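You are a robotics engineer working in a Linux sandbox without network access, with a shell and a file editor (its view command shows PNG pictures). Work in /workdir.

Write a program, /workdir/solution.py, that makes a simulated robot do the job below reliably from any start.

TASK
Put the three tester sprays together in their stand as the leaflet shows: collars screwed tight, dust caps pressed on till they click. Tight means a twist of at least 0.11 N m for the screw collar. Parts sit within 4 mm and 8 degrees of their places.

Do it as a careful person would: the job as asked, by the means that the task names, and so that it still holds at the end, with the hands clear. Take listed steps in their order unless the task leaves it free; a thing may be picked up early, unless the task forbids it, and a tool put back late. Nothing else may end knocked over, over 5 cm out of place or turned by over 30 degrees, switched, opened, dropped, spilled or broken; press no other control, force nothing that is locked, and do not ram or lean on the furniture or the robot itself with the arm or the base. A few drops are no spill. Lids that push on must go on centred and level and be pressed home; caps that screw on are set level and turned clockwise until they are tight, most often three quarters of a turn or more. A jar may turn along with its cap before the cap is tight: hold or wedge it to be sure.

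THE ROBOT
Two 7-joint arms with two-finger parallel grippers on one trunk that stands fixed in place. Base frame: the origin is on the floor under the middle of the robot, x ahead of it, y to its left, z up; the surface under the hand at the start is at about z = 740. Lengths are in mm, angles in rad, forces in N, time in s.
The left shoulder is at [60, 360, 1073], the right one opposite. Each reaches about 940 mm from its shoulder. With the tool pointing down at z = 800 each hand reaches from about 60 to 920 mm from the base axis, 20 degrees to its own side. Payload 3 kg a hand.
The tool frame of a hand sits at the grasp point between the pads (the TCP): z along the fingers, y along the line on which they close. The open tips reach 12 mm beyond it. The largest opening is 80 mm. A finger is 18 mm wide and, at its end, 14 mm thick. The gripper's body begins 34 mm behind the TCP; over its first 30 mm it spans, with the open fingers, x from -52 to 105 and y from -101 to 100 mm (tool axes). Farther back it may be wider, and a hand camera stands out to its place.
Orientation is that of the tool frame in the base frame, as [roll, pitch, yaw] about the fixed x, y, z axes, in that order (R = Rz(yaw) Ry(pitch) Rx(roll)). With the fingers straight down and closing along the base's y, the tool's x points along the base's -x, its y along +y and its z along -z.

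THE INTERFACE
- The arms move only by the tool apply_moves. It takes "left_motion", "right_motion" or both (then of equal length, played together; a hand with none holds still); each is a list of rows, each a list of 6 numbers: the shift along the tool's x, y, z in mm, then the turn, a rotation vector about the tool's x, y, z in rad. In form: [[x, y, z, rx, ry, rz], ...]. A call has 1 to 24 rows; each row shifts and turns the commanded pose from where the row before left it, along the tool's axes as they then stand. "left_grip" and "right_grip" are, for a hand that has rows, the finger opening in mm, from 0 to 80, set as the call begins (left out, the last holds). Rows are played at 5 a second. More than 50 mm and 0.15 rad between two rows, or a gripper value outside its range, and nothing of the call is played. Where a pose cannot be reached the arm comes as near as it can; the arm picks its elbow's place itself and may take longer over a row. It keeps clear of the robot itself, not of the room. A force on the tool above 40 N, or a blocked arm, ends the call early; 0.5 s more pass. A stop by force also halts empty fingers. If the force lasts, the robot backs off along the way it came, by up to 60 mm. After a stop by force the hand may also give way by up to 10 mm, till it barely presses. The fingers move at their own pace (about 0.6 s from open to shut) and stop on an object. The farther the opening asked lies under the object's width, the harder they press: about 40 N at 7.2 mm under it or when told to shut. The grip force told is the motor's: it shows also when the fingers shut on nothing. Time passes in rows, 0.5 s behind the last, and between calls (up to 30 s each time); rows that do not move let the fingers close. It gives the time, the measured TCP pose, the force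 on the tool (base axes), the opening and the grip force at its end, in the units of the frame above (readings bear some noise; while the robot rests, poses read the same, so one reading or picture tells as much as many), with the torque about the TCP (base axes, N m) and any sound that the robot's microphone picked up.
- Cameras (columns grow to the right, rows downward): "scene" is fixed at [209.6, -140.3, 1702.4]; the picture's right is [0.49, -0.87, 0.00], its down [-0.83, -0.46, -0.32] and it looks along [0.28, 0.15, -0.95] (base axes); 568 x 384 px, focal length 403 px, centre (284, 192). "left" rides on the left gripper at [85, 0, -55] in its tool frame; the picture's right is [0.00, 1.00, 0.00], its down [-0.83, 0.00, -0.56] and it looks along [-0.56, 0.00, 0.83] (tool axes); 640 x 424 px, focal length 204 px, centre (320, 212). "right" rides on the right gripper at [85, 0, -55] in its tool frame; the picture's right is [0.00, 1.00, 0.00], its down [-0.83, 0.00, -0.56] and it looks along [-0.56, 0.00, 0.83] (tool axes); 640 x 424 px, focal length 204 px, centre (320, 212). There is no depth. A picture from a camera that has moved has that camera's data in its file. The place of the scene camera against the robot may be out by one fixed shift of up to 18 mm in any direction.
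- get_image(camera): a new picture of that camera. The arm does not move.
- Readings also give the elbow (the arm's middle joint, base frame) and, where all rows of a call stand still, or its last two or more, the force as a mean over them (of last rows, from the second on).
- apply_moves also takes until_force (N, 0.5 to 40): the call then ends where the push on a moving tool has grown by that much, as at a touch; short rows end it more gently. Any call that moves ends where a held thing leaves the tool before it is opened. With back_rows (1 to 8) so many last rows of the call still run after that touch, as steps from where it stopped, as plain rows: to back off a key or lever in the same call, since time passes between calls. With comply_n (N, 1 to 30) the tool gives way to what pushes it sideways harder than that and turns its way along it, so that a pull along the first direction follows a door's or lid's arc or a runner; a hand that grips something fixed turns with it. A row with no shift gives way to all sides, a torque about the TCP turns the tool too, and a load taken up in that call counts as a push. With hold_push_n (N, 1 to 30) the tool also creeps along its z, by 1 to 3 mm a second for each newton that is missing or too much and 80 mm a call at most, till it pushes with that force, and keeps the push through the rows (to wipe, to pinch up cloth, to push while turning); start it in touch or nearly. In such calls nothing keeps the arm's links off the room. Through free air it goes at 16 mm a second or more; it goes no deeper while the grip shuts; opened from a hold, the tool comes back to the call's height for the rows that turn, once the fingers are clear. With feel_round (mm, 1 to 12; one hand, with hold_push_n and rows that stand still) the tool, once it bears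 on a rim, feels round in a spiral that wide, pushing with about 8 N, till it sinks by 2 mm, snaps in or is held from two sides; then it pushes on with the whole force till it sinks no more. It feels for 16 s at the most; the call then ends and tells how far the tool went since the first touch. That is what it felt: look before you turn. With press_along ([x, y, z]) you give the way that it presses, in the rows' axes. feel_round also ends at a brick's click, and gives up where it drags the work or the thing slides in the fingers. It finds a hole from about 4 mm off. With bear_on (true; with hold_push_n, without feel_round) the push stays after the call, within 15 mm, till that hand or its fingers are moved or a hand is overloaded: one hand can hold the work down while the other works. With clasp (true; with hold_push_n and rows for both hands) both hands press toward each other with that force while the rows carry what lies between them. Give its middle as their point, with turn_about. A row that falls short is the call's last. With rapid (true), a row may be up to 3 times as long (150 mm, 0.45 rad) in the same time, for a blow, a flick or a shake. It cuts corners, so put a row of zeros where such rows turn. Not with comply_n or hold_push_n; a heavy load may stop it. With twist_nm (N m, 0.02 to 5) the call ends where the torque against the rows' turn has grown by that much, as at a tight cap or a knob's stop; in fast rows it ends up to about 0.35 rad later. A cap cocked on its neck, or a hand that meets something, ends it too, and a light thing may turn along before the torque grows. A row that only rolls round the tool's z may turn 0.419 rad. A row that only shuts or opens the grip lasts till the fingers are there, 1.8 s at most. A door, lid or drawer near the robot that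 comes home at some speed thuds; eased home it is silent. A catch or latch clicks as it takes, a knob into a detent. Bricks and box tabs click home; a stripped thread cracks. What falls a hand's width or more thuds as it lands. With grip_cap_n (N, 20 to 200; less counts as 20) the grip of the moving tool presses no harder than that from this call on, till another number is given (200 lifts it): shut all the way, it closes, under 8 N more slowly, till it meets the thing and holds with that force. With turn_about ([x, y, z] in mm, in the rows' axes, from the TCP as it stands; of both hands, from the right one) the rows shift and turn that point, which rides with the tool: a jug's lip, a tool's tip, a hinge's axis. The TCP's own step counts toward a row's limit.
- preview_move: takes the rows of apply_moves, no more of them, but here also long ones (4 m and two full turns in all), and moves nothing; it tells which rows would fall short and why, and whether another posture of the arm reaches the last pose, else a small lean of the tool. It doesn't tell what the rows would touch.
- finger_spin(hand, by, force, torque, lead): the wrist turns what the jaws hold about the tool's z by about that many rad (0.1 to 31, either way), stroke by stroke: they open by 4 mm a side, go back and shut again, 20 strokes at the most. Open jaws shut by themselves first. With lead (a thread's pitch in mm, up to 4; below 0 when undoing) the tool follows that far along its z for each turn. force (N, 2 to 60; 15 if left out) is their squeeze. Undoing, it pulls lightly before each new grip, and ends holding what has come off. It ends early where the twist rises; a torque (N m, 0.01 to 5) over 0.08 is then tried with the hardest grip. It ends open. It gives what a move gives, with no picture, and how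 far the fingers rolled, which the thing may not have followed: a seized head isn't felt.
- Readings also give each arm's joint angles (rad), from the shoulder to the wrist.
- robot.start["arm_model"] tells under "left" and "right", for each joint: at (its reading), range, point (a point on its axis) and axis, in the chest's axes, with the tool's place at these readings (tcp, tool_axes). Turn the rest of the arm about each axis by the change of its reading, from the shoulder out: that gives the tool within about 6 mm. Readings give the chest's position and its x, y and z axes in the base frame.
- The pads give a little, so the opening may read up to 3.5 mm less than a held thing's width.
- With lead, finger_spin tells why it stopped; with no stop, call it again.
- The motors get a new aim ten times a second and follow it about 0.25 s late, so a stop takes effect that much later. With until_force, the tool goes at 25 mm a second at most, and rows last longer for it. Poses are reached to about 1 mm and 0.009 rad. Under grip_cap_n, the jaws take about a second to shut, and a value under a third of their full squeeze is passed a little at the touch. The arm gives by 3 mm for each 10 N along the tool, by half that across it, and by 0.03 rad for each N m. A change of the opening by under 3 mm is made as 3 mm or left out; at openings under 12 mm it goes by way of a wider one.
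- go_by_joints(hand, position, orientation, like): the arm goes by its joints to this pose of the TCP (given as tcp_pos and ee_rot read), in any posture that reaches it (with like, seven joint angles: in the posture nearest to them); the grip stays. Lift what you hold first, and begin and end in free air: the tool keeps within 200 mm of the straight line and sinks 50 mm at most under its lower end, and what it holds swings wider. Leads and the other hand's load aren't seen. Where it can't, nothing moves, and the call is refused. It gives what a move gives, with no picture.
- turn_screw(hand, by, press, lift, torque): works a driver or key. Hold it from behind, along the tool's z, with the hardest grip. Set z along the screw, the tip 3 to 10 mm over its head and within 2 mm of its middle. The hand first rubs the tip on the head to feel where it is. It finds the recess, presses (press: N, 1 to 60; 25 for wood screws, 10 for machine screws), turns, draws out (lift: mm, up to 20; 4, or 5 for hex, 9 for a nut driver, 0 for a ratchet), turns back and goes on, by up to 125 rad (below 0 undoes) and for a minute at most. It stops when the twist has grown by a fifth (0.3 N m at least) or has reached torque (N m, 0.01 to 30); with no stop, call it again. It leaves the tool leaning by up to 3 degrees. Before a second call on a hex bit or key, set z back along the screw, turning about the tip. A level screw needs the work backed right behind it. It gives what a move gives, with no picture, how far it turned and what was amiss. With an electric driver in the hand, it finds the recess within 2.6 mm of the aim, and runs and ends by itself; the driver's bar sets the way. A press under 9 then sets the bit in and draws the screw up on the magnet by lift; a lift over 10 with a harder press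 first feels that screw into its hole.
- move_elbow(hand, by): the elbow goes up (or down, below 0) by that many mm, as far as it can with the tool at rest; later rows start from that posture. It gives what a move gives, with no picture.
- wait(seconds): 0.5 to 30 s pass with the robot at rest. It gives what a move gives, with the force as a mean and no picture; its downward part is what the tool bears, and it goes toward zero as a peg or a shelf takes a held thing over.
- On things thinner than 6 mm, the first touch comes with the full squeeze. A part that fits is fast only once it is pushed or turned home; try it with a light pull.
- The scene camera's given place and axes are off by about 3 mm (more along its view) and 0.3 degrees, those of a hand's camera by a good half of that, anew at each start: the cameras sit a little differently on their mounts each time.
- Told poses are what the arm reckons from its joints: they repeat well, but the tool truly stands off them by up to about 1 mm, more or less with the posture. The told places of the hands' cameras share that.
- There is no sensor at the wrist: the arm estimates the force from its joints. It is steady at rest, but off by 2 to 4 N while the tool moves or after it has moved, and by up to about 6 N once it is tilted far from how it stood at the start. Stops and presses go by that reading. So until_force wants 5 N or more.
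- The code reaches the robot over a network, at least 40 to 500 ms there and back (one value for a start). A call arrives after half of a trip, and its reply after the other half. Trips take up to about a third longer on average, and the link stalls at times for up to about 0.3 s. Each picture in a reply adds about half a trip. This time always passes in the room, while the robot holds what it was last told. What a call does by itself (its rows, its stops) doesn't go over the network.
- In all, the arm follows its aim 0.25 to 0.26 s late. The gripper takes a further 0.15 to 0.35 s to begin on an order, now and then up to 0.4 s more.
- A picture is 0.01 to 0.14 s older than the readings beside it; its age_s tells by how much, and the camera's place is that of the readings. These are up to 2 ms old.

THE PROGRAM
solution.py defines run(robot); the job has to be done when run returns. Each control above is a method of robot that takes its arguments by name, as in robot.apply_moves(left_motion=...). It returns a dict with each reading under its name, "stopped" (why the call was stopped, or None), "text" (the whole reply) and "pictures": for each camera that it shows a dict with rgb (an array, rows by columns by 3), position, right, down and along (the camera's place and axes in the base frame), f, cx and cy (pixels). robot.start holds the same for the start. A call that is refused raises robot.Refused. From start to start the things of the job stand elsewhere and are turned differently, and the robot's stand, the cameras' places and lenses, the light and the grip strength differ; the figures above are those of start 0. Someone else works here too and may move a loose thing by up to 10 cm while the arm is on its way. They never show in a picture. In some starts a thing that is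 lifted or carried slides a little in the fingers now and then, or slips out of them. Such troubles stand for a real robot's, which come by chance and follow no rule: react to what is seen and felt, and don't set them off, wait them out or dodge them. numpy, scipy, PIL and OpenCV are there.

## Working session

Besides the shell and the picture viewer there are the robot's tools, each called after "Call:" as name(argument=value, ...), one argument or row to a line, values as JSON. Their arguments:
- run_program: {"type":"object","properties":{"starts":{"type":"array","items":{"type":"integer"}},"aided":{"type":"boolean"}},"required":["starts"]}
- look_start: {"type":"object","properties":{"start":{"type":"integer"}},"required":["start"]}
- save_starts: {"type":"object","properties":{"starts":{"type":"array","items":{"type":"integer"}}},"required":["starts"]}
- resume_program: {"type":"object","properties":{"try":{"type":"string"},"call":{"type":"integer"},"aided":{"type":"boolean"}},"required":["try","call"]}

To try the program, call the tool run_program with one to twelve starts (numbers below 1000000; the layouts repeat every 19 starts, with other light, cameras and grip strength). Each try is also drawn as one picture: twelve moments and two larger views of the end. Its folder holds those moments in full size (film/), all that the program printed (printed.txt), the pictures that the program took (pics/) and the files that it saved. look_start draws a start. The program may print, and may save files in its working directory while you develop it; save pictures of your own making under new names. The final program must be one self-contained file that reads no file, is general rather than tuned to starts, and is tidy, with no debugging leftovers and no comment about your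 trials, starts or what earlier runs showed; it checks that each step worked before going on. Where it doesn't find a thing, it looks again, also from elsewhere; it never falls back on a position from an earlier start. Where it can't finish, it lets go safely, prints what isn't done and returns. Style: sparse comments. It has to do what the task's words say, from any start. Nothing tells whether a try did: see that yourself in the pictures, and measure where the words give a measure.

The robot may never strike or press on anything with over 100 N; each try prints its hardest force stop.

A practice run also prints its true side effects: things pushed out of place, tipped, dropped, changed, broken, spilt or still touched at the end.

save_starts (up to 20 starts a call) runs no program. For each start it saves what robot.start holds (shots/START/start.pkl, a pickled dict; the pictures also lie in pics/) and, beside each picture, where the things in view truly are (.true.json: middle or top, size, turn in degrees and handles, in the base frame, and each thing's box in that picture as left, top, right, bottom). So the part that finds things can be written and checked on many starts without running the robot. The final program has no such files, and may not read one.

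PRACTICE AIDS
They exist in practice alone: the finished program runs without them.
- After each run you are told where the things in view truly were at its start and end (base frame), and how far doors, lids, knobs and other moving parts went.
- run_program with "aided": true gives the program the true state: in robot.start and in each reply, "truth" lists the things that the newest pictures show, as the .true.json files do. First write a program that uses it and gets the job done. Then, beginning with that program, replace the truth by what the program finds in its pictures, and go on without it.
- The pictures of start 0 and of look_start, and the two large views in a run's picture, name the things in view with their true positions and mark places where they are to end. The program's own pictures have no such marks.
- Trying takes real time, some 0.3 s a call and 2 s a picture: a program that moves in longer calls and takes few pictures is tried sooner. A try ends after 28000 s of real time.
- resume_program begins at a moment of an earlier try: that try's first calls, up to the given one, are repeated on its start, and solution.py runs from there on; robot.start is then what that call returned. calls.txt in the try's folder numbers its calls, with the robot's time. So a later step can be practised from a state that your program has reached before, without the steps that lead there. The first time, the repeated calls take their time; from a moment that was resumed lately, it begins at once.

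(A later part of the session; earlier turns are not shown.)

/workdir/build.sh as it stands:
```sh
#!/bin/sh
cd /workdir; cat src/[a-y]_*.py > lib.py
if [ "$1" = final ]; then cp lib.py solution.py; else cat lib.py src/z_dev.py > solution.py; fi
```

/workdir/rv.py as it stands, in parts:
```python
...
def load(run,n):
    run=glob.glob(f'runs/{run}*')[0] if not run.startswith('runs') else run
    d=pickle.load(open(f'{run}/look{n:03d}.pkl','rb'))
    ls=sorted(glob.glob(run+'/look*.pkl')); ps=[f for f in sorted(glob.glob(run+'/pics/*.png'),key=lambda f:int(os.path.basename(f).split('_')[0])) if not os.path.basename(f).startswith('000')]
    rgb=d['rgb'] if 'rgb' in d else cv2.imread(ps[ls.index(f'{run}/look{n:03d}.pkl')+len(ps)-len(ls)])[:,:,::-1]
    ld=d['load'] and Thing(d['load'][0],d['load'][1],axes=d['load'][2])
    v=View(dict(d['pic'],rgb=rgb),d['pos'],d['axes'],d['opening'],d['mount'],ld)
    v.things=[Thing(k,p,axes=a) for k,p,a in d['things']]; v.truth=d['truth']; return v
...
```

Call:
run_program(
  starts=[72,73,74,75,76,77,78,79,80,81],
)

```text
start 72: the program ran to its end; ended at 930 s after 474 calls; force stops 0; side effects: none; picture: runs/042_start72/film.png
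truly, at the start (base frame, mm): tester stand middle [556.0, -46.0, 758.0], turned -89.0 degrees; purple spray bottle middle [670.0, -170.0, 799.0], turned -162.0 degrees; mist pump middle [549.0, 164.0, 823.0], turned -105.0 degrees; green spray bottle middle [599.0, -279.0, 799.0], turned 108.0 degrees; mist pump middle [595.0, 152.0, 823.0], turned -105.0 degrees; orange spray bottle middle [460.0, -207.0, 799.0], turned 69.0 degrees; mist pump middle [642.0, 140.0, 823.0], turned -105.0 degrees; tester sign middle [466.0, -14.0, 767.0], turned -86.0 degrees; screw collar middle [328.0, -80.0, 752.0], turned -18.0 degrees; dust cap middle [375.0, -13.0, 756.0], turned 40.0 degrees; screw collar middle [390.0, -206.0, 752.0], turned 139.0 degrees; dust cap middle [508.0, -274.0, 756.0], turned -38.0 degrees; screw collar middle [417.0, 106.0, 752.0], turned 37.0 degrees; dust cap middle [450.0, -292.0, 756.0], turned -24.0 degrees; pump holder middle [595.0, 152.0, 801.0], turned -105.0 degrees; cistern blocks carton middle [549.0, 265.0, 749.0], turned -90.0 degrees
truly, at the end (base frame, mm): tester stand middle [556.0, -46.0, 758.0], turned -89.0 degrees; purple spray bottle middle [567.0, 31.0, 809.0], turned -90.0 degrees; green spray bottle middle [569.0, -46.0, 809.0], turned -89.0 degrees; orange spray bottle middle [571.0, -123.0, 809.0], turned 92.0 degrees; mist pump middle [572.0, -123.0, 829.0], turned -85.0 degrees; tester sign middle [529.0, -47.0, 767.0], turned -88.0 degrees; screw collar middle [571.0, -123.0, 869.0], turned -78.0 degrees; dust cap middle [567.0, 31.0, 889.0], turned 41.0 degrees; screw collar middle [567.0, 31.0, 869.0], turned 136.0 degrees; dust cap middle [571.0, -123.0, 889.0], turned 11.0 degrees; screw collar middle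 [569.0, -46.0, 869.0], turned 11.0 degrees; dust cap middle [569.0, -46.0, 889.0], turned -33.0 degrees; green mailer front wall middle [375.0, 545.0, 741.0], turned to 0.0 degrees (shut 90.0, open 0.0); green mailer left front ear middle [376.0, 648.0, 741.0], turned to -0.0 degrees (shut 90.0, open 0.0); green mailer middle [460.0, 545.0, 741.0], turned -90.0 degrees; green mailer right front ear middle [376.0, 442.0, 741.0], turned to -0.0 degrees (shut 90.0, open 0.0)
truly, parts that move: green mailer front wall turns from 90 (shut) to 0 (open) degrees: 0 at the start, 0 to 0 on the way, 0 at the end; green mailer left front ear turns from 90 (shut) to 0 (open) degrees: -0 at the start, -0 to -0 on the way, -0 at the end; green mailer right front ear turns from 90 (shut) to 0 (open) degrees: -0 at the start, -0 to -0 on the way, -0 at the end
Trouble: the right arm was stopped: stopped in row 8 (right hand): the held thing left the tool; the commanded pose is now the measured one.
Trouble: the right arm was stopped: stopped in row 4 (right hand): the held thing left the tool; the commanded pose is now the measured one.
Trouble: the right arm was stopped: stopped in row 10 (right hand): the held thing left the tool; the commanded pose is now the measured one.
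All parts are in place.

start 73: the program ran to its end; ended at 901 s after 456 calls; force stops 0; side effects: none; picture: runs/042_start73/film.png
truly, at the start (base frame, mm): tester stand middle [699.0, 102.0, 758.0], turned -87.0 degrees; purple spray bottle middle [536.0, -99.0, 799.0], turned 85.0 degrees; mist pump middle [646.0, 318.0, 823.0], turned -86.0 degrees; green spray bottle middle [725.0, -115.0, 799.0], turned -76.0 degrees; mist pump middle [694.0, 322.0, 823.0], turned -86.0 degrees; orange spray bottle middle [648.0, -106.0, 799.0], turned 169.0 degrees; mist pump middle [742.0, 325.0, 823.0], turned -86.0 degrees; tester sign middle [577.0, 129.0, 767.0], turned -64.0 degrees; screw collar middle [565.0, 284.0, 752.0], turned 48.0 degrees; dust cap middle [793.0, -106.0, 756.0], turned -26.0 degrees; screw collar middle [820.0, 42.0, 752.0], turned 30.0 degrees; dust cap middle [483.0, -122.0, 756.0], turned -22.0 degrees; screw collar middle [802.0, 187.0, 752.0], turned -113.0 degrees; dust cap middle [499.0, 133.0, 756.0], turned -162.0 degrees; pump holder middle [694.0, 322.0, 801.0], turned -86.0 degrees; laundry bar carton middle [559.0, 415.0, 749.0], turned -90.0 degrees
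truly, at the end (base frame, mm): tester stand middle [700.0, 102.0, 758.0], turned -87.0 degrees; purple spray bottle middle [708.0, 180.0, 809.0], turned 92.0 degrees; green spray bottle middle [712.0, 102.0, 809.0], turned -88.0 degrees; orange spray bottle middle [718.0, 25.0, 809.0], turned -87.0 degrees; tester sign middle [672.0, 100.0, 767.0], turned -87.0 degrees; screw collar middle [718.0, 25.0, 869.0], turned -57.0 degrees; dust cap middle [718.0, 25.0, 890.0], turned -11.0 degrees; screw collar middle [712.0, 102.0, 869.0], turned 68.0 degrees; dust cap middle [708.0, 180.0, 889.0], turned -16.0 degrees; screw collar middle [708.0, 180.0, 869.0], turned -146.0 degrees; dust cap middle [712.0, 102.0, 889.0], turned -173.0 degrees; green mailer right front ear middle [526.0, 592.0, 741.0], turned to -0.0 degrees (shut 90.0, open 0.0); laundry bar carton middle [559.0, 415.0, 749.0], turned -90.0 degrees; green mailer right outer wall middle [610.0, 581.0, 741.0], turned to -0.0 degrees (shut 90.0, open 0.0); green mailer right wall top middle [610.0, 547.0, 741.0], turned to 0.0 degrees (shut 90.0, open 0.0); green mailer right inner wall middle [610.0, 514.0, 741.0], turned to 0.0 degrees (shut 90.0, open 0.0)
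truly, parts that move: green mailer right front ear turns from 90 (shut) to 0 (open) degrees: -0 at the start, -0 to -0 on the way, -0 at the end; green mailer front wall turns from 90 (shut) to 0 (open) degrees: 0 at the start, 0 to 0 on the way, 0 at the end; green mailer right outer wall turns from 90 (shut) to 0 (open) degrees: -0 at the start, -0 to -0 on the way, -0 at the end; green mailer right wall top turns from 90 (shut) to 0 (open) degrees: 0 at the start, 0 to 0 on the way, 0 at the end; green mailer right inner wall turns from 90 (shut) to 0 (open) degrees: 0 at the start, 0 to 0 on the way, 0 at the end
Trouble: the sign is not where it was.
All parts are in place.

start 74: the program ran to its end; ended at 862 s after 440 calls; force stops 1, the hardest at 40 N; side effects: none; picture: runs/042_start74/film.png
truly, at the start (base frame, mm): tester stand middle [725.0, 23.0, 758.0], turned -89.0 degrees; purple spray bottle middle [649.0, -252.0, 799.0], turned 168.0 degrees; mist pump middle [671.0, 192.0, 823.0], turned -90.0 degrees; green spray bottle middle [670.0, -157.0, 799.0], turned -20.0 degrees; mist pump middle [719.0, 192.0, 823.0], turned -90.0 degrees; orange spray bottle middle [514.0, -49.0, 799.0], turned 1.0 degrees; mist pump middle [767.0, 192.0, 823.0], turned -90.0 degrees; tester sign middle [612.0, -5.0, 767.0], turned -99.0 degrees; screw collar middle [572.0, 151.0, 752.0], turned 51.0 degrees; dust cap middle [840.0, 183.0, 756.0], turned 170.0 degrees; screw collar middle [592.0, 239.0, 752.0], turned -147.0 degrees; dust cap middle [541.0, -128.0, 756.0], turned -104.0 degrees; screw collar middle [840.0, 8.0, 752.0], turned -133.0 degrees; dust cap middle [516.0, -187.0, 756.0], turned -172.0 degrees; pump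 holder middle [719.0, 192.0, 801.0], turned -90.0 degrees; laundry bar carton middle [559.0, 315.0, 749.0], turned -90.0 degrees
truly, at the end (base frame, mm): tester stand middle [726.0, 23.0, 758.0], turned -88.0 degrees; purple spray bottle middle [736.0, 101.0, 809.0], turned -90.0 degrees; green spray bottle middle [739.0, 24.0, 809.0], turned -88.0 degrees; mist pump middle [739.0, 24.0, 829.0], turned -69.0 degrees; orange spray bottle middle [740.0, -55.0, 809.0], turned 89.0 degrees; mist pump middle [740.0, -55.0, 829.0], turned -77.0 degrees; tester sign middle [698.0, 22.0, 767.0], turned -88.0 degrees; screw collar middle [739.0, 24.0, 869.0], turned 23.0 degrees; dust cap middle [736.0, 101.0, 889.0], turned 164.0 degrees; screw collar middle [740.0, -55.0, 869.0], turned -136.0 degrees; dust cap middle [741.0, -55.0, 890.0], turned -107.0 degrees; screw collar middle [736.0, 101.0, 869.0], turned -28.0 degrees; dust cap middle [739.0, 24.0, 889.0], turned -136.0 degrees; green mailer front wall middle [525.0, 595.0, 741.0], turned to 0.0 degrees (shut 90.0, open 0.0); green mailer right front ear middle [526.0, 492.0, 741.0], turned to -0.0 degrees (shut 90.0, open 0.0); green mailer middle [609.0, 595.0, 741.0], turned -90.0 degrees
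truly, parts that move: green mailer front wall turns from 90 (shut) to 0 (open) degrees: 0 at the start, 0 to 0 on the way, 0 at the end; green mailer right front ear turns from 90 (shut) to 0 (open) degrees: -0 at the start, -0 to -0 on the way, -0 at the end
Trouble: the right arm was stopped: stopped in row 4 (right hand): the force on the tool passed its limit at 40 N (the readings are from after the stop); the commanded pose is now the measured one.
All parts are in place.

start 75: the program ran to its end; ended at 680 s after 372 calls; force stops 0; side effects: none; picture: runs/042_start75/film.png
truly, at the start (base frame, mm): tester stand middle [628.0, -12.0, 758.0], turned -88.0 degrees; purple spray bottle middle [496.0, -229.0, 799.0], turned -103.0 degrees; mist pump middle [564.0, 183.0, 823.0], turned -92.0 degrees; green spray bottle middle [681.0, -198.0, 799.0], turned -93.0 degrees; mist pump middle [612.0, 181.0, 823.0], turned -92.0 degrees; orange spray bottle middle [429.0, -160.0, 799.0], turned -81.0 degrees; mist pump middle [660.0, 179.0, 823.0], turned -92.0 degrees; tester sign middle [520.0, 32.0, 767.0], turned -89.0 degrees; screw collar middle [475.0, 224.0, 752.0], turned -106.0 degrees; dust cap middle [421.0, 204.0, 756.0], turned -123.0 degrees; screw collar middle [459.0, -77.0, 752.0], turned -154.0 degrees; dust cap middle [461.0, 100.0, 756.0], turned -113.0 degrees; screw collar middle [419.0, 5.0, 752.0], turned -66.0 degrees; dust cap middle [396.0, 86.0, 756.0], turned 117.0 degrees; pump holder middle [612.0, 181.0, 801.0], turned -92.0 degrees; laundry bar carton middle [459.0, 315.0, 749.0], turned -90.0 degrees
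truly, at the end (base frame, mm): tester stand middle [629.0, -12.0, 758.0], turned -87.0 degrees; purple spray bottle middle [637.0, 66.0, 809.0], turned -88.0 degrees; green spray bottle middle [641.0, -11.0, 809.0], turned -87.0 degrees; orange spray bottle middle [646.0, -89.0, 809.0], turned -88.0 degrees; tester sign middle [601.0, -14.0, 767.0], turned -87.0 degrees; screw collar middle [646.0, -89.0, 869.0], turned -145.0 degrees; dust cap middle [637.0, 66.0, 889.0], turned -125.0 degrees; screw collar middle [641.0, -11.0, 869.0], turned 172.0 degrees; dust cap middle [646.0, -89.0, 889.0], turned -135.0 degrees; screw collar middle [637.0, 66.0, 869.0], turned -66.0 degrees; dust cap middle [641.0, -11.0, 889.0], turned 120.0 degrees; green mailer front wall middle [425.0, 595.0, 741.0], turned to 0.0 degrees (shut 90.0, open 0.0); green mailer right front ear middle [426.0, 492.0, 741.0], turned to -0.0 degrees (shut 90.0, open 0.0); green mailer left front ear middle [426.0, 698.0, 741.0], turned to -0.0 degrees (shut 90.0, open 0.0); green mailer middle [510.0, 595.0, 741.0], turned -90.0 degrees; green mailer right outer wall middle [510.0, 481.0, 741.0], turned to -0.0 degrees (shut 90.0, open 0.0)
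truly, parts that move: green mailer front wall turns from 90 (shut) to 0 (open) degrees: 0 at the start, 0 to 0 on the way, 0 at the end; green mailer right front ear turns from 90 (shut) to 0 (open) degrees: -0 at the start, -0 to -0 on the way, -0 at the end; green mailer right outer wall turns from 90 (shut) to 0 (open) degrees: -0 at the start, -0 to -0 on the way, -0 at the end; green mailer left front ear turns from 90 (shut) to 0 (open) degrees: -0 at the start, -0 to -0 on the way, -0 at the end
All parts are in place.

start 76: the program ran to its end; ended at 819 s after 387 calls; force stops 0; side effects: none; picture: runs/042_start76/film.png
truly, at the start (base frame, mm): tester stand middle [631.0, 16.0, 758.0], turned 87.0 degrees; purple spray bottle middle [341.0, -138.0, 799.0], turned 78.0 degrees; mist pump middle [553.0, 233.0, 823.0], turned -91.0 degrees; green spray bottle middle [376.0, -37.0, 799.0], turned -89.0 degrees; mist pump middle [601.0, 232.0, 823.0], turned -91.0 degrees; orange spray bottle middle [466.0, -211.0, 799.0], turned 98.0 degrees; mist pump middle [649.0, 231.0, 823.0], turned -91.0 degrees; tester sign middle [446.0, 23.0, 767.0], turned -96.0 degrees; screw collar middle [373.0, 122.0, 752.0], turned -48.0 degrees; dust cap middle [506.0, -23.0, 756.0], turned 160.0 degrees; screw collar middle [364.0, 218.0, 752.0], turned 85.0 degrees; dust cap middle [531.0, -133.0, 756.0], turned 21.0 degrees; screw collar middle [471.0, -107.0, 752.0], turned -121.0 degrees; dust cap middle [510.0, 79.0, 756.0], turned 140.0 degrees; pump holder middle [601.0, 232.0, 801.0], turned -91.0 degrees; cistern blocks carton middle [549.0, 315.0, 749.0], turned -90.0 degrees
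truly, at the end (base frame, mm): tester stand middle [630.0, 16.0, 758.0], turned 86.0 degrees; purple spray bottle middle [613.0, -61.0, 809.0], turned 85.0 degrees; green spray bottle middle [617.0, 16.0, 809.0], turned -95.0 degrees; orange spray bottle middle [623.0, 95.0, 809.0], turned 87.0 degrees; tester sign middle [658.0, 14.0, 767.0], turned -94.0 degrees; screw collar middle [613.0, -61.0, 869.0], turned -72.0 degrees; dust cap middle [613.0, -61.0, 889.0], turned 156.0 degrees; screw collar middle [617.0, 16.0, 869.0], turned 60.0 degrees; dust cap middle [623.0, 95.0, 889.0], turned 8.0 degrees; screw collar middle [623.0, 95.0, 869.0], turned -125.0 degrees; dust cap middle [617.0, 16.0, 889.0], turned 131.0 degrees; green mailer front wall middle [375.0, 595.0, 741.0], turned to 0.0 degrees (shut 90.0, open 0.0); green mailer right front ear middle [376.0, 492.0, 741.0], turned to -0.0 degrees (shut 90.0, open 0.0); green mailer left front ear middle [376.0, 698.0, 741.0], turned to -0.0 degrees (shut 90.0, open 0.0); green mailer middle [460.0, 595.0, 741.0], turned -90.0 degrees; green mailer right outer wall middle [460.0, 481.0, 741.0], turned to -0.0 degrees (shut 90.0, open 0.0)
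truly, parts that move: green mailer front wall turns from 90 (shut) to 0 (open) degrees: 0 at the start, 0 to 0 on the way, 0 at the end; green mailer right front ear turns from 90 (shut) to 0 (open) degrees: -0 at the start, -0 to -0 on the way, -0 at the end; green mailer left front ear turns from 90 (shut) to 0 (open) degrees: -0 at the start, -0 to -0 on the way, -0 at the end; green mailer right outer wall turns from 90 (shut) to 0 (open) degrees: -0 at the start, -0 to -0 on the way, -0 at the end
All parts are in place.

start 77: the program ran to its end; ended at 766 s after 364 calls; force stops 0; side effects: none; picture: runs/042_start77/film.png
truly, at the start (base frame, mm): tester stand middle [717.0, -25.0, 758.0], turned -94.0 degrees; purple spray bottle middle [836.0, -93.0, 799.0], turned -75.0 degrees; mist pump middle [682.0, 160.0, 823.0], turned -100.0 degrees; green spray bottle middle [572.0, -198.0, 799.0], turned 100.0 degrees; mist pump middle [729.0, 152.0, 823.0], turned -100.0 degrees; orange spray bottle middle [540.0, -20.0, 799.0], turned -94.0 degrees; mist pump middle [777.0, 143.0, 823.0], turned -100.0 degrees; tester sign middle [606.0, -21.0, 767.0], turned -100.0 degrees; screw collar middle [482.0, -61.0, 752.0], turned -28.0 degrees; dust cap middle [513.0, -178.0, 756.0], turned 93.0 degrees; screw collar middle [638.0, -207.0, 752.0], turned 179.0 degrees; dust cap middle [753.0, -273.0, 756.0], turned -93.0 degrees; screw collar middle [493.0, 198.0, 752.0], turned -16.0 degrees; dust cap middle [517.0, 100.0, 756.0], turned 98.0 degrees; laundry bar carton middle [559.0, 265.0, 749.0], turned -90.0 degrees; pump holder middle [729.0, 152.0, 801.0], turned -100.0 degrees
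truly, at the end (base frame, mm): tester stand middle [717.0, -26.0, 758.0], turned -94.0 degrees; purple spray bottle middle [735.0, 51.0, 809.0], turned -94.0 degrees; green spray bottle middle [730.0, -26.0, 809.0], turned 85.0 degrees; mist pump middle [730.0, -26.0, 829.0], turned -95.0 degrees; orange spray bottle middle [725.0, -104.0, 809.0], turned -92.0 degrees; mist pump middle [724.0, -104.0, 829.0], turned -91.0 degrees; tester sign middle [690.0, -24.0, 767.0], turned -94.0 degrees; screw collar middle [735.0, 51.0, 869.0], turned -61.0 degrees; dust cap middle [730.0, -26.0, 889.0], turned 96.0 degrees; screw collar middle [725.0, -104.0, 869.0], turned -174.0 degrees; dust cap middle [725.0, -104.0, 889.0], turned -87.0 degrees; screw collar middle [730.0, -26.0, 869.0], turned -66.0 degrees; dust cap middle [735.0, 51.0, 889.0], turned 105.0 degrees; green mailer front wall middle [525.0, 545.0, 741.0], turned to 0.0 degrees (shut 90.0, open 0.0); green mailer right front ear middle [526.0, 442.0, 741.0], turned to -0.0 degrees (shut 90.0, open 0.0); green mailer middle [609.0, 545.0, 741.0], turned -90.0 degrees
truly, parts that move: green mailer front wall turns from 90 (shut) to 0 (open) degrees: 0 at the start, 0 to 0 on the way, 0 at the end; green mailer left front ear turns from 90 (shut) to 0 (open) degrees: -0 at the start, -0 to -0 on the way, -0 at the end; green mailer right front ear turns from 90 (shut) to 0 (open) degrees: -0 at the start, -0 to -0 on the way, -0 at the end; green mailer right inner wall turns from 90 (shut) to 0 (open) degrees: 0 at the start, 0 to 0 on the way, 0 at the end
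All parts are in place.

start 78: the program ran to its end; ended at 986 s after 439 calls; force stops 0; side effects: none; picture: runs/042_start78/film.png
truly, at the start (base frame, mm): tester stand middle [655.0, -72.0, 758.0], turned -92.0 degrees; purple spray bottle middle [731.0, -237.0, 799.0], turned -109.0 degrees; mist pump middle [672.0, 103.0, 823.0], turned -91.0 degrees; green spray bottle middle [758.0, 23.0, 799.0], turned 175.0 degrees; mist pump middle [720.0, 102.0, 823.0], turned -91.0 degrees; orange spray bottle middle [440.0, -182.0, 799.0], turned -79.0 degrees; mist pump middle [768.0, 101.0, 823.0], turned -91.0 degrees; tester sign middle [522.0, -18.0, 767.0], turned -92.0 degrees; screw collar middle [584.0, 174.0, 752.0], turned -54.0 degrees; dust cap middle [546.0, -240.0, 756.0], turned 117.0 degrees; screw collar middle [460.0, 53.0, 752.0], turned -29.0 degrees; dust cap middle [769.0, -154.0, 756.0], turned -42.0 degrees; screw collar middle [767.0, 174.0, 752.0], turned 116.0 degrees; dust cap middle [482.0, -255.0, 756.0], turned -153.0 degrees; laundry bar carton middle [509.0, 265.0, 749.0], turned -90.0 degrees; pump holder middle [720.0, 102.0, 801.0], turned -91.0 degrees
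truly, at the end (base frame, mm): tester stand middle [656.0, -72.0, 758.0], turned -92.0 degrees; purple spray bottle middle [670.0, 6.0, 809.0], turned -93.0 degrees; mist pump middle [669.0, -72.0, 829.0], turned -91.0 degrees; green spray bottle middle [669.0, -72.0, 809.0], turned 87.0 degrees; orange spray bottle middle [666.0, -151.0, 809.0], turned -92.0 degrees; mist pump middle [666.0, -151.0, 829.0], turned -92.0 degrees; tester sign middle [629.0, -71.0, 767.0], turned -92.0 degrees; screw collar middle [670.0, 6.0, 869.0], turned -99.0 degrees; dust cap middle [666.0, -151.0, 889.0], turned 125.0 degrees; screw collar middle [669.0, -72.0, 869.0], turned -43.0 degrees; dust cap middle [669.0, -72.0, 889.0], turned -19.0 degrees; screw collar middle [666.0, -151.0, 869.0], turned -168.0 degrees; dust cap middle [670.0, 6.0, 889.0], turned -141.0 degrees; green mailer right outer wall middle [560.0, 431.0, 741.0], turned to -0.0 degrees (shut 90.0, open 0.0); green mailer right wall top middle [560.0, 397.0, 741.0], turned to 0.0 degrees (shut 90.0, open 0.0)
truly, parts that move: green mailer front wall turns from 90 (shut) to 0 (open) degrees: 0 at the start, 0 to 0 on the way, 0 at the end; green mailer left front ear turns from 90 (shut) to 0 (open) degrees: -0 at the start, -0 to -0 on the way, -0 at the end; green mailer right front ear turns from 90 (shut) to 0 (open) degrees: -0 at the start, -0 to -0 on the way, -0 at the end; green mailer right outer wall turns from 90 (shut) to 0 (open) degrees: -0 at the start, -0 to -0 on the way, -0 at the end; green mailer right wall top turns from 90 (shut) to 0 (open) degrees: 0 at the start, 0 to 0 on the way, 0 at the end
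Trouble: the cap is not where it was.
All parts are in place.

start 79: the program ran to its end; ended at 1069 s after 467 calls; force stops 0; side effects: none; picture: runs/042_start79/film.png
truly, at the start (base frame, mm): tester stand middle [702.0, 2.0, 758.0], turned -93.0 degrees; purple spray bottle middle [655.0, -160.0, 799.0], turned 27.0 degrees; mist pump middle [695.0, 193.0, 823.0], turned -75.0 degrees; green spray bottle middle [765.0, -160.0, 799.0], turned 164.0 degrees; mist pump middle [742.0, 205.0, 823.0], turned -75.0 degrees; orange spray bottle middle [804.0, 30.0, 799.0], turned -99.0 degrees; mist pump middle [788.0, 217.0, 823.0], turned -75.0 degrees; tester sign middle [571.0, -36.0, 767.0], turned -112.0 degrees; screw collar middle [507.0, 224.0, 752.0], turned 91.0 degrees; dust cap middle [496.0, -175.0, 756.0], turned -49.0 degrees; screw collar middle [473.0, -84.0, 752.0], turned 171.0 degrees; dust cap middle [554.0, 208.0, 756.0], turned 14.0 degrees; screw collar middle [574.0, 121.0, 752.0], turned -92.0 degrees; dust cap middle [588.0, -217.0, 756.0], turned 80.0 degrees; pump holder middle [742.0, 205.0, 801.0], turned -75.0 degrees; cistern blocks carton middle [699.0, 315.0, 749.0], turned -90.0 degrees
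truly, at the end (base frame, mm): tester stand middle [702.0, 2.0, 758.0], turned -93.0 degrees; purple spray bottle middle [720.0, 80.0, 809.0], turned 85.0 degrees; green spray bottle middle [714.0, 1.0, 809.0], turned -95.0 degrees; orange spray bottle middle [711.0, -76.0, 809.0], turned -94.0 degrees; mist pump middle [711.0, -76.0, 829.0], turned -96.0 degrees; tester sign middle [675.0, 3.0, 767.0], turned -94.0 degrees; screw collar middle [714.0, 1.0, 869.0], turned 40.0 degrees; dust cap middle [714.0, 1.0, 889.0], turned -23.0 degrees; screw collar middle [711.0, -76.0, 869.0], turned 179.0 degrees; dust cap middle [720.0, 80.0, 889.0], turned 12.0 degrees; screw collar middle [720.0, 80.0, 869.0], turned -123.0 degrees; dust cap middle [711.0, -76.0, 889.0], turned 93.0 degrees; green mailer front wall middle [525.0, 595.0, 741.0], turned to 0.0 degrees (shut 90.0, open 0.0); green mailer right front ear middle [526.0, 492.0, 741.0], turned to -0.0 degrees (shut 90.0, open 0.0); green mailer left front ear middle [526.0, 698.0, 741.0], turned to -0.0 degrees (shut 90.0, open 0.0); green mailer middle [610.0, 595.0, 741.0], turned -90.0 degrees
truly, parts that move: green mailer front wall turns from 90 (shut) to 0 (open) degrees: 0 at the start, 0 to 0 on the way, 0 at the end; green mailer right front ear turns from 90 (shut) to 0 (open) degrees: -0 at the start, -0 to -0 on the way, -0 at the end; green mailer left front ear turns from 90 (shut) to 0 (open) degrees: -0 at the start, -0 to -0 on the way, -0 at the end
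Trouble: the left arm was stopped: stopped in row 2 (left hand): the held thing left the tool; the commanded pose is now the measured one.
Trouble: the right arm was stopped: stopped in row 6 (right hand): the held thing left the tool; the commanded pose is now the measured one.
All parts are in place.

start 80: the program ran to its end; ended at 691 s after 339 calls; force stops 0; side effects: none; picture: runs/042_start80/film.png
truly, at the start (base frame, mm): tester stand middle [682.0, -91.0, 758.0], turned -105.0 degrees; purple spray bottle middle [441.0, -273.0, 799.0], turned -49.0 degrees; mist pump middle [629.0, 189.0, 823.0], turned -93.0 degrees; green spray bottle middle [750.0, -293.0, 799.0], turned -131.0 degrees; mist pump middle [677.0, 187.0, 823.0], turned -93.0 degrees; orange spray bottle middle [512.0, -240.0, 799.0], turned 71.0 degrees; mist pump middle [725.0, 185.0, 823.0], turned -93.0 degrees; tester sign middle [536.0, -34.0, 767.0], turned -113.0 degrees; screw collar middle [463.0, 155.0, 752.0], turned -146.0 degrees; dust cap middle [582.0, -256.0, 756.0], turned -147.0 degrees; screw collar middle [589.0, 102.0, 752.0], turned 63.0 degrees; dust cap middle [638.0, -257.0, 756.0], turned -23.0 degrees; screw collar middle [423.0, 22.0, 752.0], turned 155.0 degrees; dust cap middle [447.0, -124.0, 756.0], turned -42.0 degrees; pump holder middle [677.0, 187.0, 801.0], turned -93.0 degrees; laundry bar carton middle [509.0, 265.0, 749.0], turned -90.0 degrees
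truly, at the end (base frame, mm): tester stand middle [682.0, -91.0, 758.0], turned -105.0 degrees; purple spray bottle middle [714.0, -18.0, 809.0], turned 74.0 degrees; mist pump middle [715.0, -19.0, 829.0], turned -105.0 degrees; green spray bottle middle [694.0, -94.0, 809.0], turned -106.0 degrees; mist pump middle [694.0, -94.0, 829.0], turned -105.0 degrees; orange spray bottle middle [674.0, -169.0, 809.0], turned 80.0 degrees; mist pump middle [673.0, -169.0, 829.0], turned -100.0 degrees; tester sign middle [655.0, -84.0, 767.0], turned -105.0 degrees; screw collar middle [714.0, -18.0, 869.0], turned 176.0 degrees; dust cap middle [694.0, -94.0, 889.0], turned -132.0 degrees; screw collar middle [694.0, -94.0, 869.0], turned 50.0 degrees; dust cap middle [674.0, -169.0, 889.0], turned -40.0 degrees; screw collar middle [674.0, -169.0, 869.0], turned 121.0 degrees; dust cap middle [714.0, -18.0, 889.0], turned -47.0 degrees; green mailer front wall middle [475.0, 545.0, 741.0], turned to 0.0 degrees (shut 90.0, open 0.0); green mailer right front ear middle [476.0, 442.0, 741.0], turned to -0.0 degrees (shut 90.0, open 0.0)
truly, parts that move: green mailer front wall turns from 90 (shut) to 0 (open) degrees: 0 at the start, 0 to 0 on the way, 0 at the end; green mailer left front ear turns from 90 (shut) to 0 (open) degrees: -0 at the start, -0 to -0 on the way, -0 at the end; green mailer right front ear turns from 90 (shut) to 0 (open) degrees: -0 at the start, -0 to -0 on the way, -0 at the end
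All parts are in place.

start 81: the program ran to its end; ended at 772 s after 404 calls; force stops 0; side effects: none; picture: runs/042_start81/film.png
truly, at the start (base frame, mm): tester stand middle [554.0, -9.0, 758.0], turned -84.0 degrees; purple spray bottle middle [554.0, -225.0, 799.0], turned 30.0 degrees; mist pump middle [555.0, 213.0, 823.0], turned -83.0 degrees; green spray bottle middle [685.0, -35.0, 799.0], turned 93.0 degrees; mist pump middle [602.0, 218.0, 823.0], turned -83.0 degrees; orange spray bottle middle [673.0, 59.0, 799.0], turned 90.0 degrees; mist pump middle [650.0, 224.0, 823.0], turned -83.0 degrees; tester sign middle [442.0, 38.0, 767.0], turned -78.0 degrees; screw collar middle [419.0, 163.0, 752.0], turned -63.0 degrees; dust cap middle [642.0, 127.0, 756.0], turned 2.0 degrees; screw collar middle [357.0, 186.0, 752.0], turned 167.0 degrees; dust cap middle [646.0, -163.0, 756.0], turned 106.0 degrees; screw collar middle [421.0, -164.0, 752.0], turned 141.0 degrees; dust cap middle [345.0, -27.0, 756.0], turned 8.0 degrees; pump holder middle [602.0, 218.0, 801.0], turned -83.0 degrees; cistern blocks carton middle [549.0, 315.0, 749.0], turned -90.0 degrees
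truly, at the end (base frame, mm): tester stand middle [555.0, -8.0, 758.0], turned -84.0 degrees; purple spray bottle middle [559.0, 70.0, 809.0], turned 95.0 degrees; green spray bottle middle [568.0, -7.0, 809.0], turned 95.0 degrees; orange spray bottle middle [576.0, -85.0, 809.0], turned 95.0 degrees; mist pump middle [577.0, -85.0, 829.0], turned -83.0 degrees; tester sign middle [528.0, -12.0, 767.0], turned -84.0 degrees; screw collar middle [576.0, -85.0, 869.0], turned -27.0 degrees; dust cap middle [576.0, -85.0, 890.0], turned -46.0 degrees; screw collar middle [559.0, 70.0, 869.0], turned 146.0 degrees; dust cap middle [568.0, -7.0, 889.0], turned 91.0 degrees; screw collar middle [568.0, -7.0, 869.0], turned 140.0 degrees; dust cap middle [559.0, 70.0, 889.0], turned 19.0 degrees; green mailer front wall middle [375.0, 595.0, 741.0], turned to 0.0 degrees (shut 90.0, open 0.0); green mailer right front ear middle [376.0, 492.0, 741.0], turned to -0.0 degrees (shut 90.0, open 0.0); green mailer middle [460.0, 595.0, 741.0], turned -90.0 degrees; green mailer right outer wall middle [460.0, 481.0, 741.0], turned to -0.0 degrees (shut 90.0, open 0.0)
truly, parts that move: green mailer front wall turns from 90 (shut) to 0 (open) degrees: 0 at the start, 0 to 0 on the way, 0 at the end; green mailer right front ear turns from 90 (shut) to 0 (open) degrees: -0 at the start, -0 to -0 on the way, -0 at the end; green mailer right outer wall turns from 90 (shut) to 0 (open) degrees: -0 at the start, -0 to -0 on the way, -0 at the end
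Trouble: the cap is not where it was.
All parts are in place.
```

```bash
cd /workdir && cp solution.py bak/solution042.py && cat res.sh res.py | head -50; ls runs/042_start74 runs/042_start74/film; ls runs/042_start74/pics | wc -l; ls runs/042_start74/pics | tr '\n' ' ' | cut -c1-3000 | sed 's/_right//g; s/_left/L/g; s/[0-9L]*.json //g; s/.png//g'; cat runs/042_start74/printed.txt
```

```text
#!/bin/sh
# res.sh statefile [extra python]: dev build that resumes from that state
./build.sh; (echo "RESUME=__import__('json').loads(r'''$(cat $1)''')"; echo "$2") >> solution.py
# res.py state.json : dev build that resumes from a saved state
import sys,json,os
os.system('./build.sh'); d=json.load(open(sys.argv[1])); d['trouble']=sys.argv[1].endswith('w.json')
s=open('solution.py').read().replace('RESUME=None\n','RESUME='+repr(d)+'\n'); open('solution.py','w').write(s); print('call',d['n'])
runs/042_start74:
calls.txt
film
film.png
pics
printed.txt
solution.py

runs/042_start74/film:
00_0s.png
01_47s.png
02_102s.png
03_128s.png
04_162s.png
05_203s.png
06_282s.png
07_352s.png
08_438s.png
09_545s.png
10_763s.png
11_862s.png
208
000L 000 000_scene000_scene 003 006 008 012L 015L 017L 020L 022L 029L 031L 036L 039L 041L 048L 050L 055L 058L 060L 066L 068L 073L 076L 078L 084L 086L 091L 095 097 103 105 111 113 116 122 128 130 133 136L 138L 141L 144 146 151 155L 157L 163L 165L 170L 174 176 183 185 191 195L 197L 204L 206L 211L 214L 216L 221L 223L 229L 231L 233L 239L 241L 246L 249L 251L 257L 259L 301L 303L 309L 311L 351L 353L 358L 360L 397L 399L 406L 408L 414L 420L 422L 429L 431L 438 440 445 447 454 459 461 463 470 472 480 484 
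Trouble: the right arm was stopped: stopped in row 4 (right hand): the force on the tool passed its limit at 40 N (the readings are from after the stop); the commanded pose is now the measured one.
All parts are in place.
```

View /workdir/runs/042_start74/film.png

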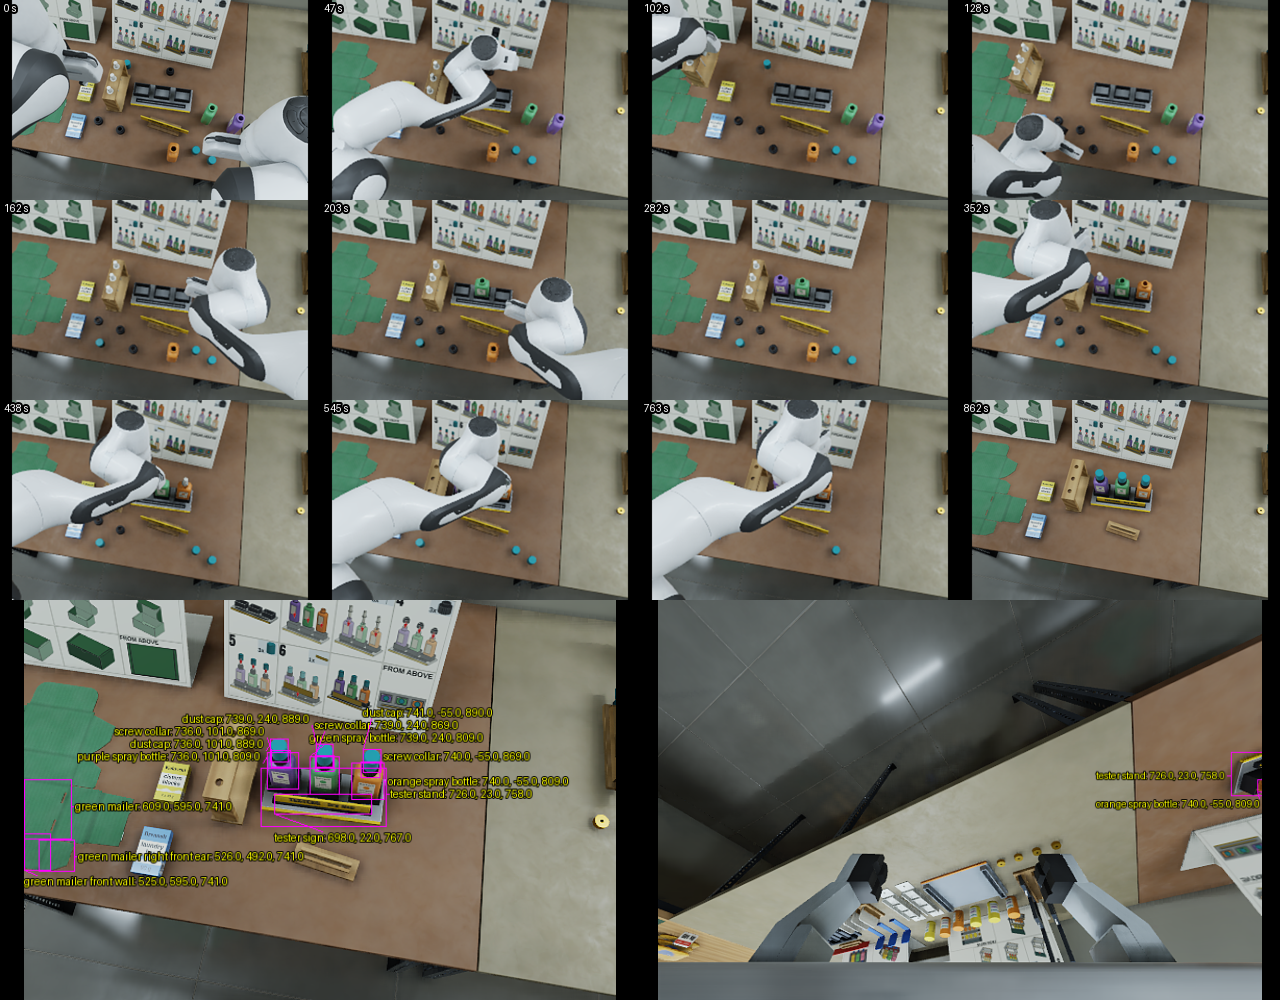

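```bash
cd /workdir && tail -62 runs/042_start74/calls.txt | awk '{printf "%s:%s%s ", $1,$2,($4=="get_image"?"*":"")}'; echo; cat mont.py | head -20; python3 - <<'E'
import json,glob
for f in sorted(glob.glob('runs/042_start74/pics/*.json'))[-16:]:
    d=json.load(open(f)); print(f[-14:],[round(x) for x in d['position']],[round(x,2) for x in d['along']],d.get('time'))
E
```

```text
379:755.7 380:757.4 381:758.5 382:763.3 383:763.4* 384:767.2 385:767.3* 386:769.0 387:772.1 388:773.1 389:774.8 390:779.4 391:784.2 392:784.3* 393:788.3 394:788.4* 395:790.5 396:792.4 397:793.4 398:797.3 399:797.5* 400:801.3 401:801.4* 402:803.2 403:806.2 404:807.4 405:809.0 406:811.6 407:811.7* 408:816.0 409:818.2 410:819.2 411:821.0 412:821.1* 413:823.3 414:823.4* 415:828.2 416:828.3* 417:829.4 418:830.5 419:831.9 420:833.1 421:834.1 422:836.1 423:836.4* 424:838.2 425:838.3* 426:840.1 427:841.1 428:843.4 429:844.8 430:846.0 431:847.2 432:848.6 433:848.7* 434:850.1 435:854.3 436:854.4* 437:855.6 438:856.4 439:858.2 440:862.4 
import pickle, numpy as np, cv2, json
for g,rng in enumerate([range(0,6),range(6,12),range(12,19)]):
    ims=[]
    for s in rng:
        d=pickle.load(open(f'shots/{s}/start.pkl','rb'))
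        im=d['pictures']['scene']['rgb'][:,:,::-1].copy()
        cv2.putText(im,str(s),(5,25),0,1,(0,0,255),2)
        ims.append(im)
    while len(ims)%3: ims.append(ims[0]*0)
    cv2.imwrite(f'v/m{g}.png',np.vstack([np.hstack(ims[i:i+3]) for i in range(0,len(ims),3)]))
for s in range(19):
    th={}
    for c in ['scene','left','right']:
        for t in json.load(open(f'shots/{s}/pics/000_{c}.true.json'))['things']:
            th[(t['name'],tuple(t['centre']))]=t
    d=pickle.load(open(f'shots/{s}/start.pkl','rb'))
    print('---',s,d['left_tcp_pos'],d['right_tcp_pos'],d['pictures']['scene']['position'],d['pictures']['scene']['f'],d['pictures']['left']['f'])
    for k in sorted(th): t=th[k]; print('  ',t['name'],t['centre'],t['size'],t['yaw'],t['tilt'],t['foot_top_z'])
/420_left.json [432, -209, 863] [0.54, 0.14, -0.83] None
/422_left.json [478, -110, 848] [0.24, -0.51, -0.83] None
/429_left.json [683, -43, 1001] [0.36, 0.44, -0.83] None
/431_left.json [663, 65, 987] [0.49, -0.27, -0.83] None
438_right.json [562, -209, 865] [-0.15, 0.54, -0.83] None
440_right.json [464, -162, 849] [0.51, 0.24, -0.83] None
445_right.json [756, -137, 1002] [-0.11, 0.55, -0.82] None
447_right.json [662, -83, 987] [0.53, 0.2, -0.82] None
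454_right.json [552, 6, 891] [0.55, -0.09, -0.83] None
459_right.json [534, 9, 891] [0.55, -0.09, -0.83] None
461_right.json [502, -62, 876] [0.53, -0.18, -0.83] None
463_right.json [578, -114, 905] [0.09, 0.6, -0.79] None
470_right.json [675, -92, 948] [-0.01, 0.61, -0.79] None
472_right.json [675, -91, 904] [-0.02, 0.61, -0.79] None
480_right.json [700, -95, 916] [-0.01, 0.61, -0.79] None
484_right.json [573, 1, 1026] [0.54, 0.16, -0.83] None
```

```bash
cd /workdir && sed -n 84,135p runs/042_start74/calls.txt | awk '{printf "%s:%s%s ", $1,$2,($4=="get_image"?"*":"")}'; echo; python3 - <<'E'
import json,glob,cv2,numpy as np
fs=[f for f in sorted(glob.glob('runs/042_start74/pics/*.json')) if 90<=int(f.split('/')[-1][:3])<=152]
for f in fs:
    d=json.load(open(f)); print(f[-14:],[round(x) for x in d['position']],[round(x,2) for x in d['along']])
ims=[]
for n in ('111','113','116','122','128','130'):
    im=cv2.imread(f'runs/042_start74/pics/{n}_right.png'); cv2.putText(im,n,(5,25),0,1,(0,0,255),2); ims.append(im)
cv2.imwrite('v/a.png',np.vstack([np.hstack(ims[i:i+2]) for i in (0,2,4)]))
E
```

```text
84:174.7* 85:176.6 86:176.7* 87:178.4 88:181.3 89:182.8 90:184.6 91:184.7* 92:189.3 93:189.4* 94:192.6 95:192.7* 96:193.8 97:196.4 98:198.3 99:199.5 100:201.5 101:201.6* 102:203.2 103:204.0 104:206.8 105:208.8 106:208.9* 107:211.2 108:211.3* 109:213.9 110:214.1* 111:218.0 112:221.0 113:221.1* 114:223.4 115:223.5* 116:226.2 117:226.3* 118:232.3 119:235.7 120:235.8* 121:237.5 122:237.6* 123:238.9 124:240.5 125:242.3 126:242.4* 127:247.4 128:252.2 129:252.3* 130:255.5 131:255.6* 132:258.4 133:259.6 134:260.6 135:266.1 
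/091_left.json [635, 193, 968] [0.57, -0.01, -0.82]
095_right.json [586, -139, 950] [0.55, -0.11, -0.83]
097_right.json [642, -237, 935] [0.18, 0.53, -0.83]
103_right.json [651, 23, 974] [0.56, 0.01, -0.83]
105_right.json [652, 22, 929] [0.56, 0.01, -0.83]
111_right.json [651, 23, 957] [0.56, 0.01, -0.83]
113_right.json [614, -330, 950] [0.22, 0.52, -0.83]
116_right.json [565, -235, 935] [0.55, -0.11, -0.83]
122_right.json [531, -144, 949] [0.54, -0.13, -0.83]
128_right.json [316, -169, 1099] [0.56, 0.0, -0.83]
130_right.json [576, -169, 1100] [0.56, 0.0, -0.83]
133_right.json [517, -73, 1100] [0.29, 0.49, -0.83]
/136_left.json [316, 169, 1100] [0.56, 0.0, -0.83]
/138_left.json [576, 169, 1100] [0.56, 0.0, -0.83]
/141_left.json [518, 73, 1100] [0.28, -0.49, -0.83]
144_right.json [533, -145, 949] [0.55, -0.13, -0.83]
146_right.json [533, -145, 905] [0.55, -0.13, -0.83]
151_right.json [533, -145, 968] [0.55, -0.13, -0.83]
```

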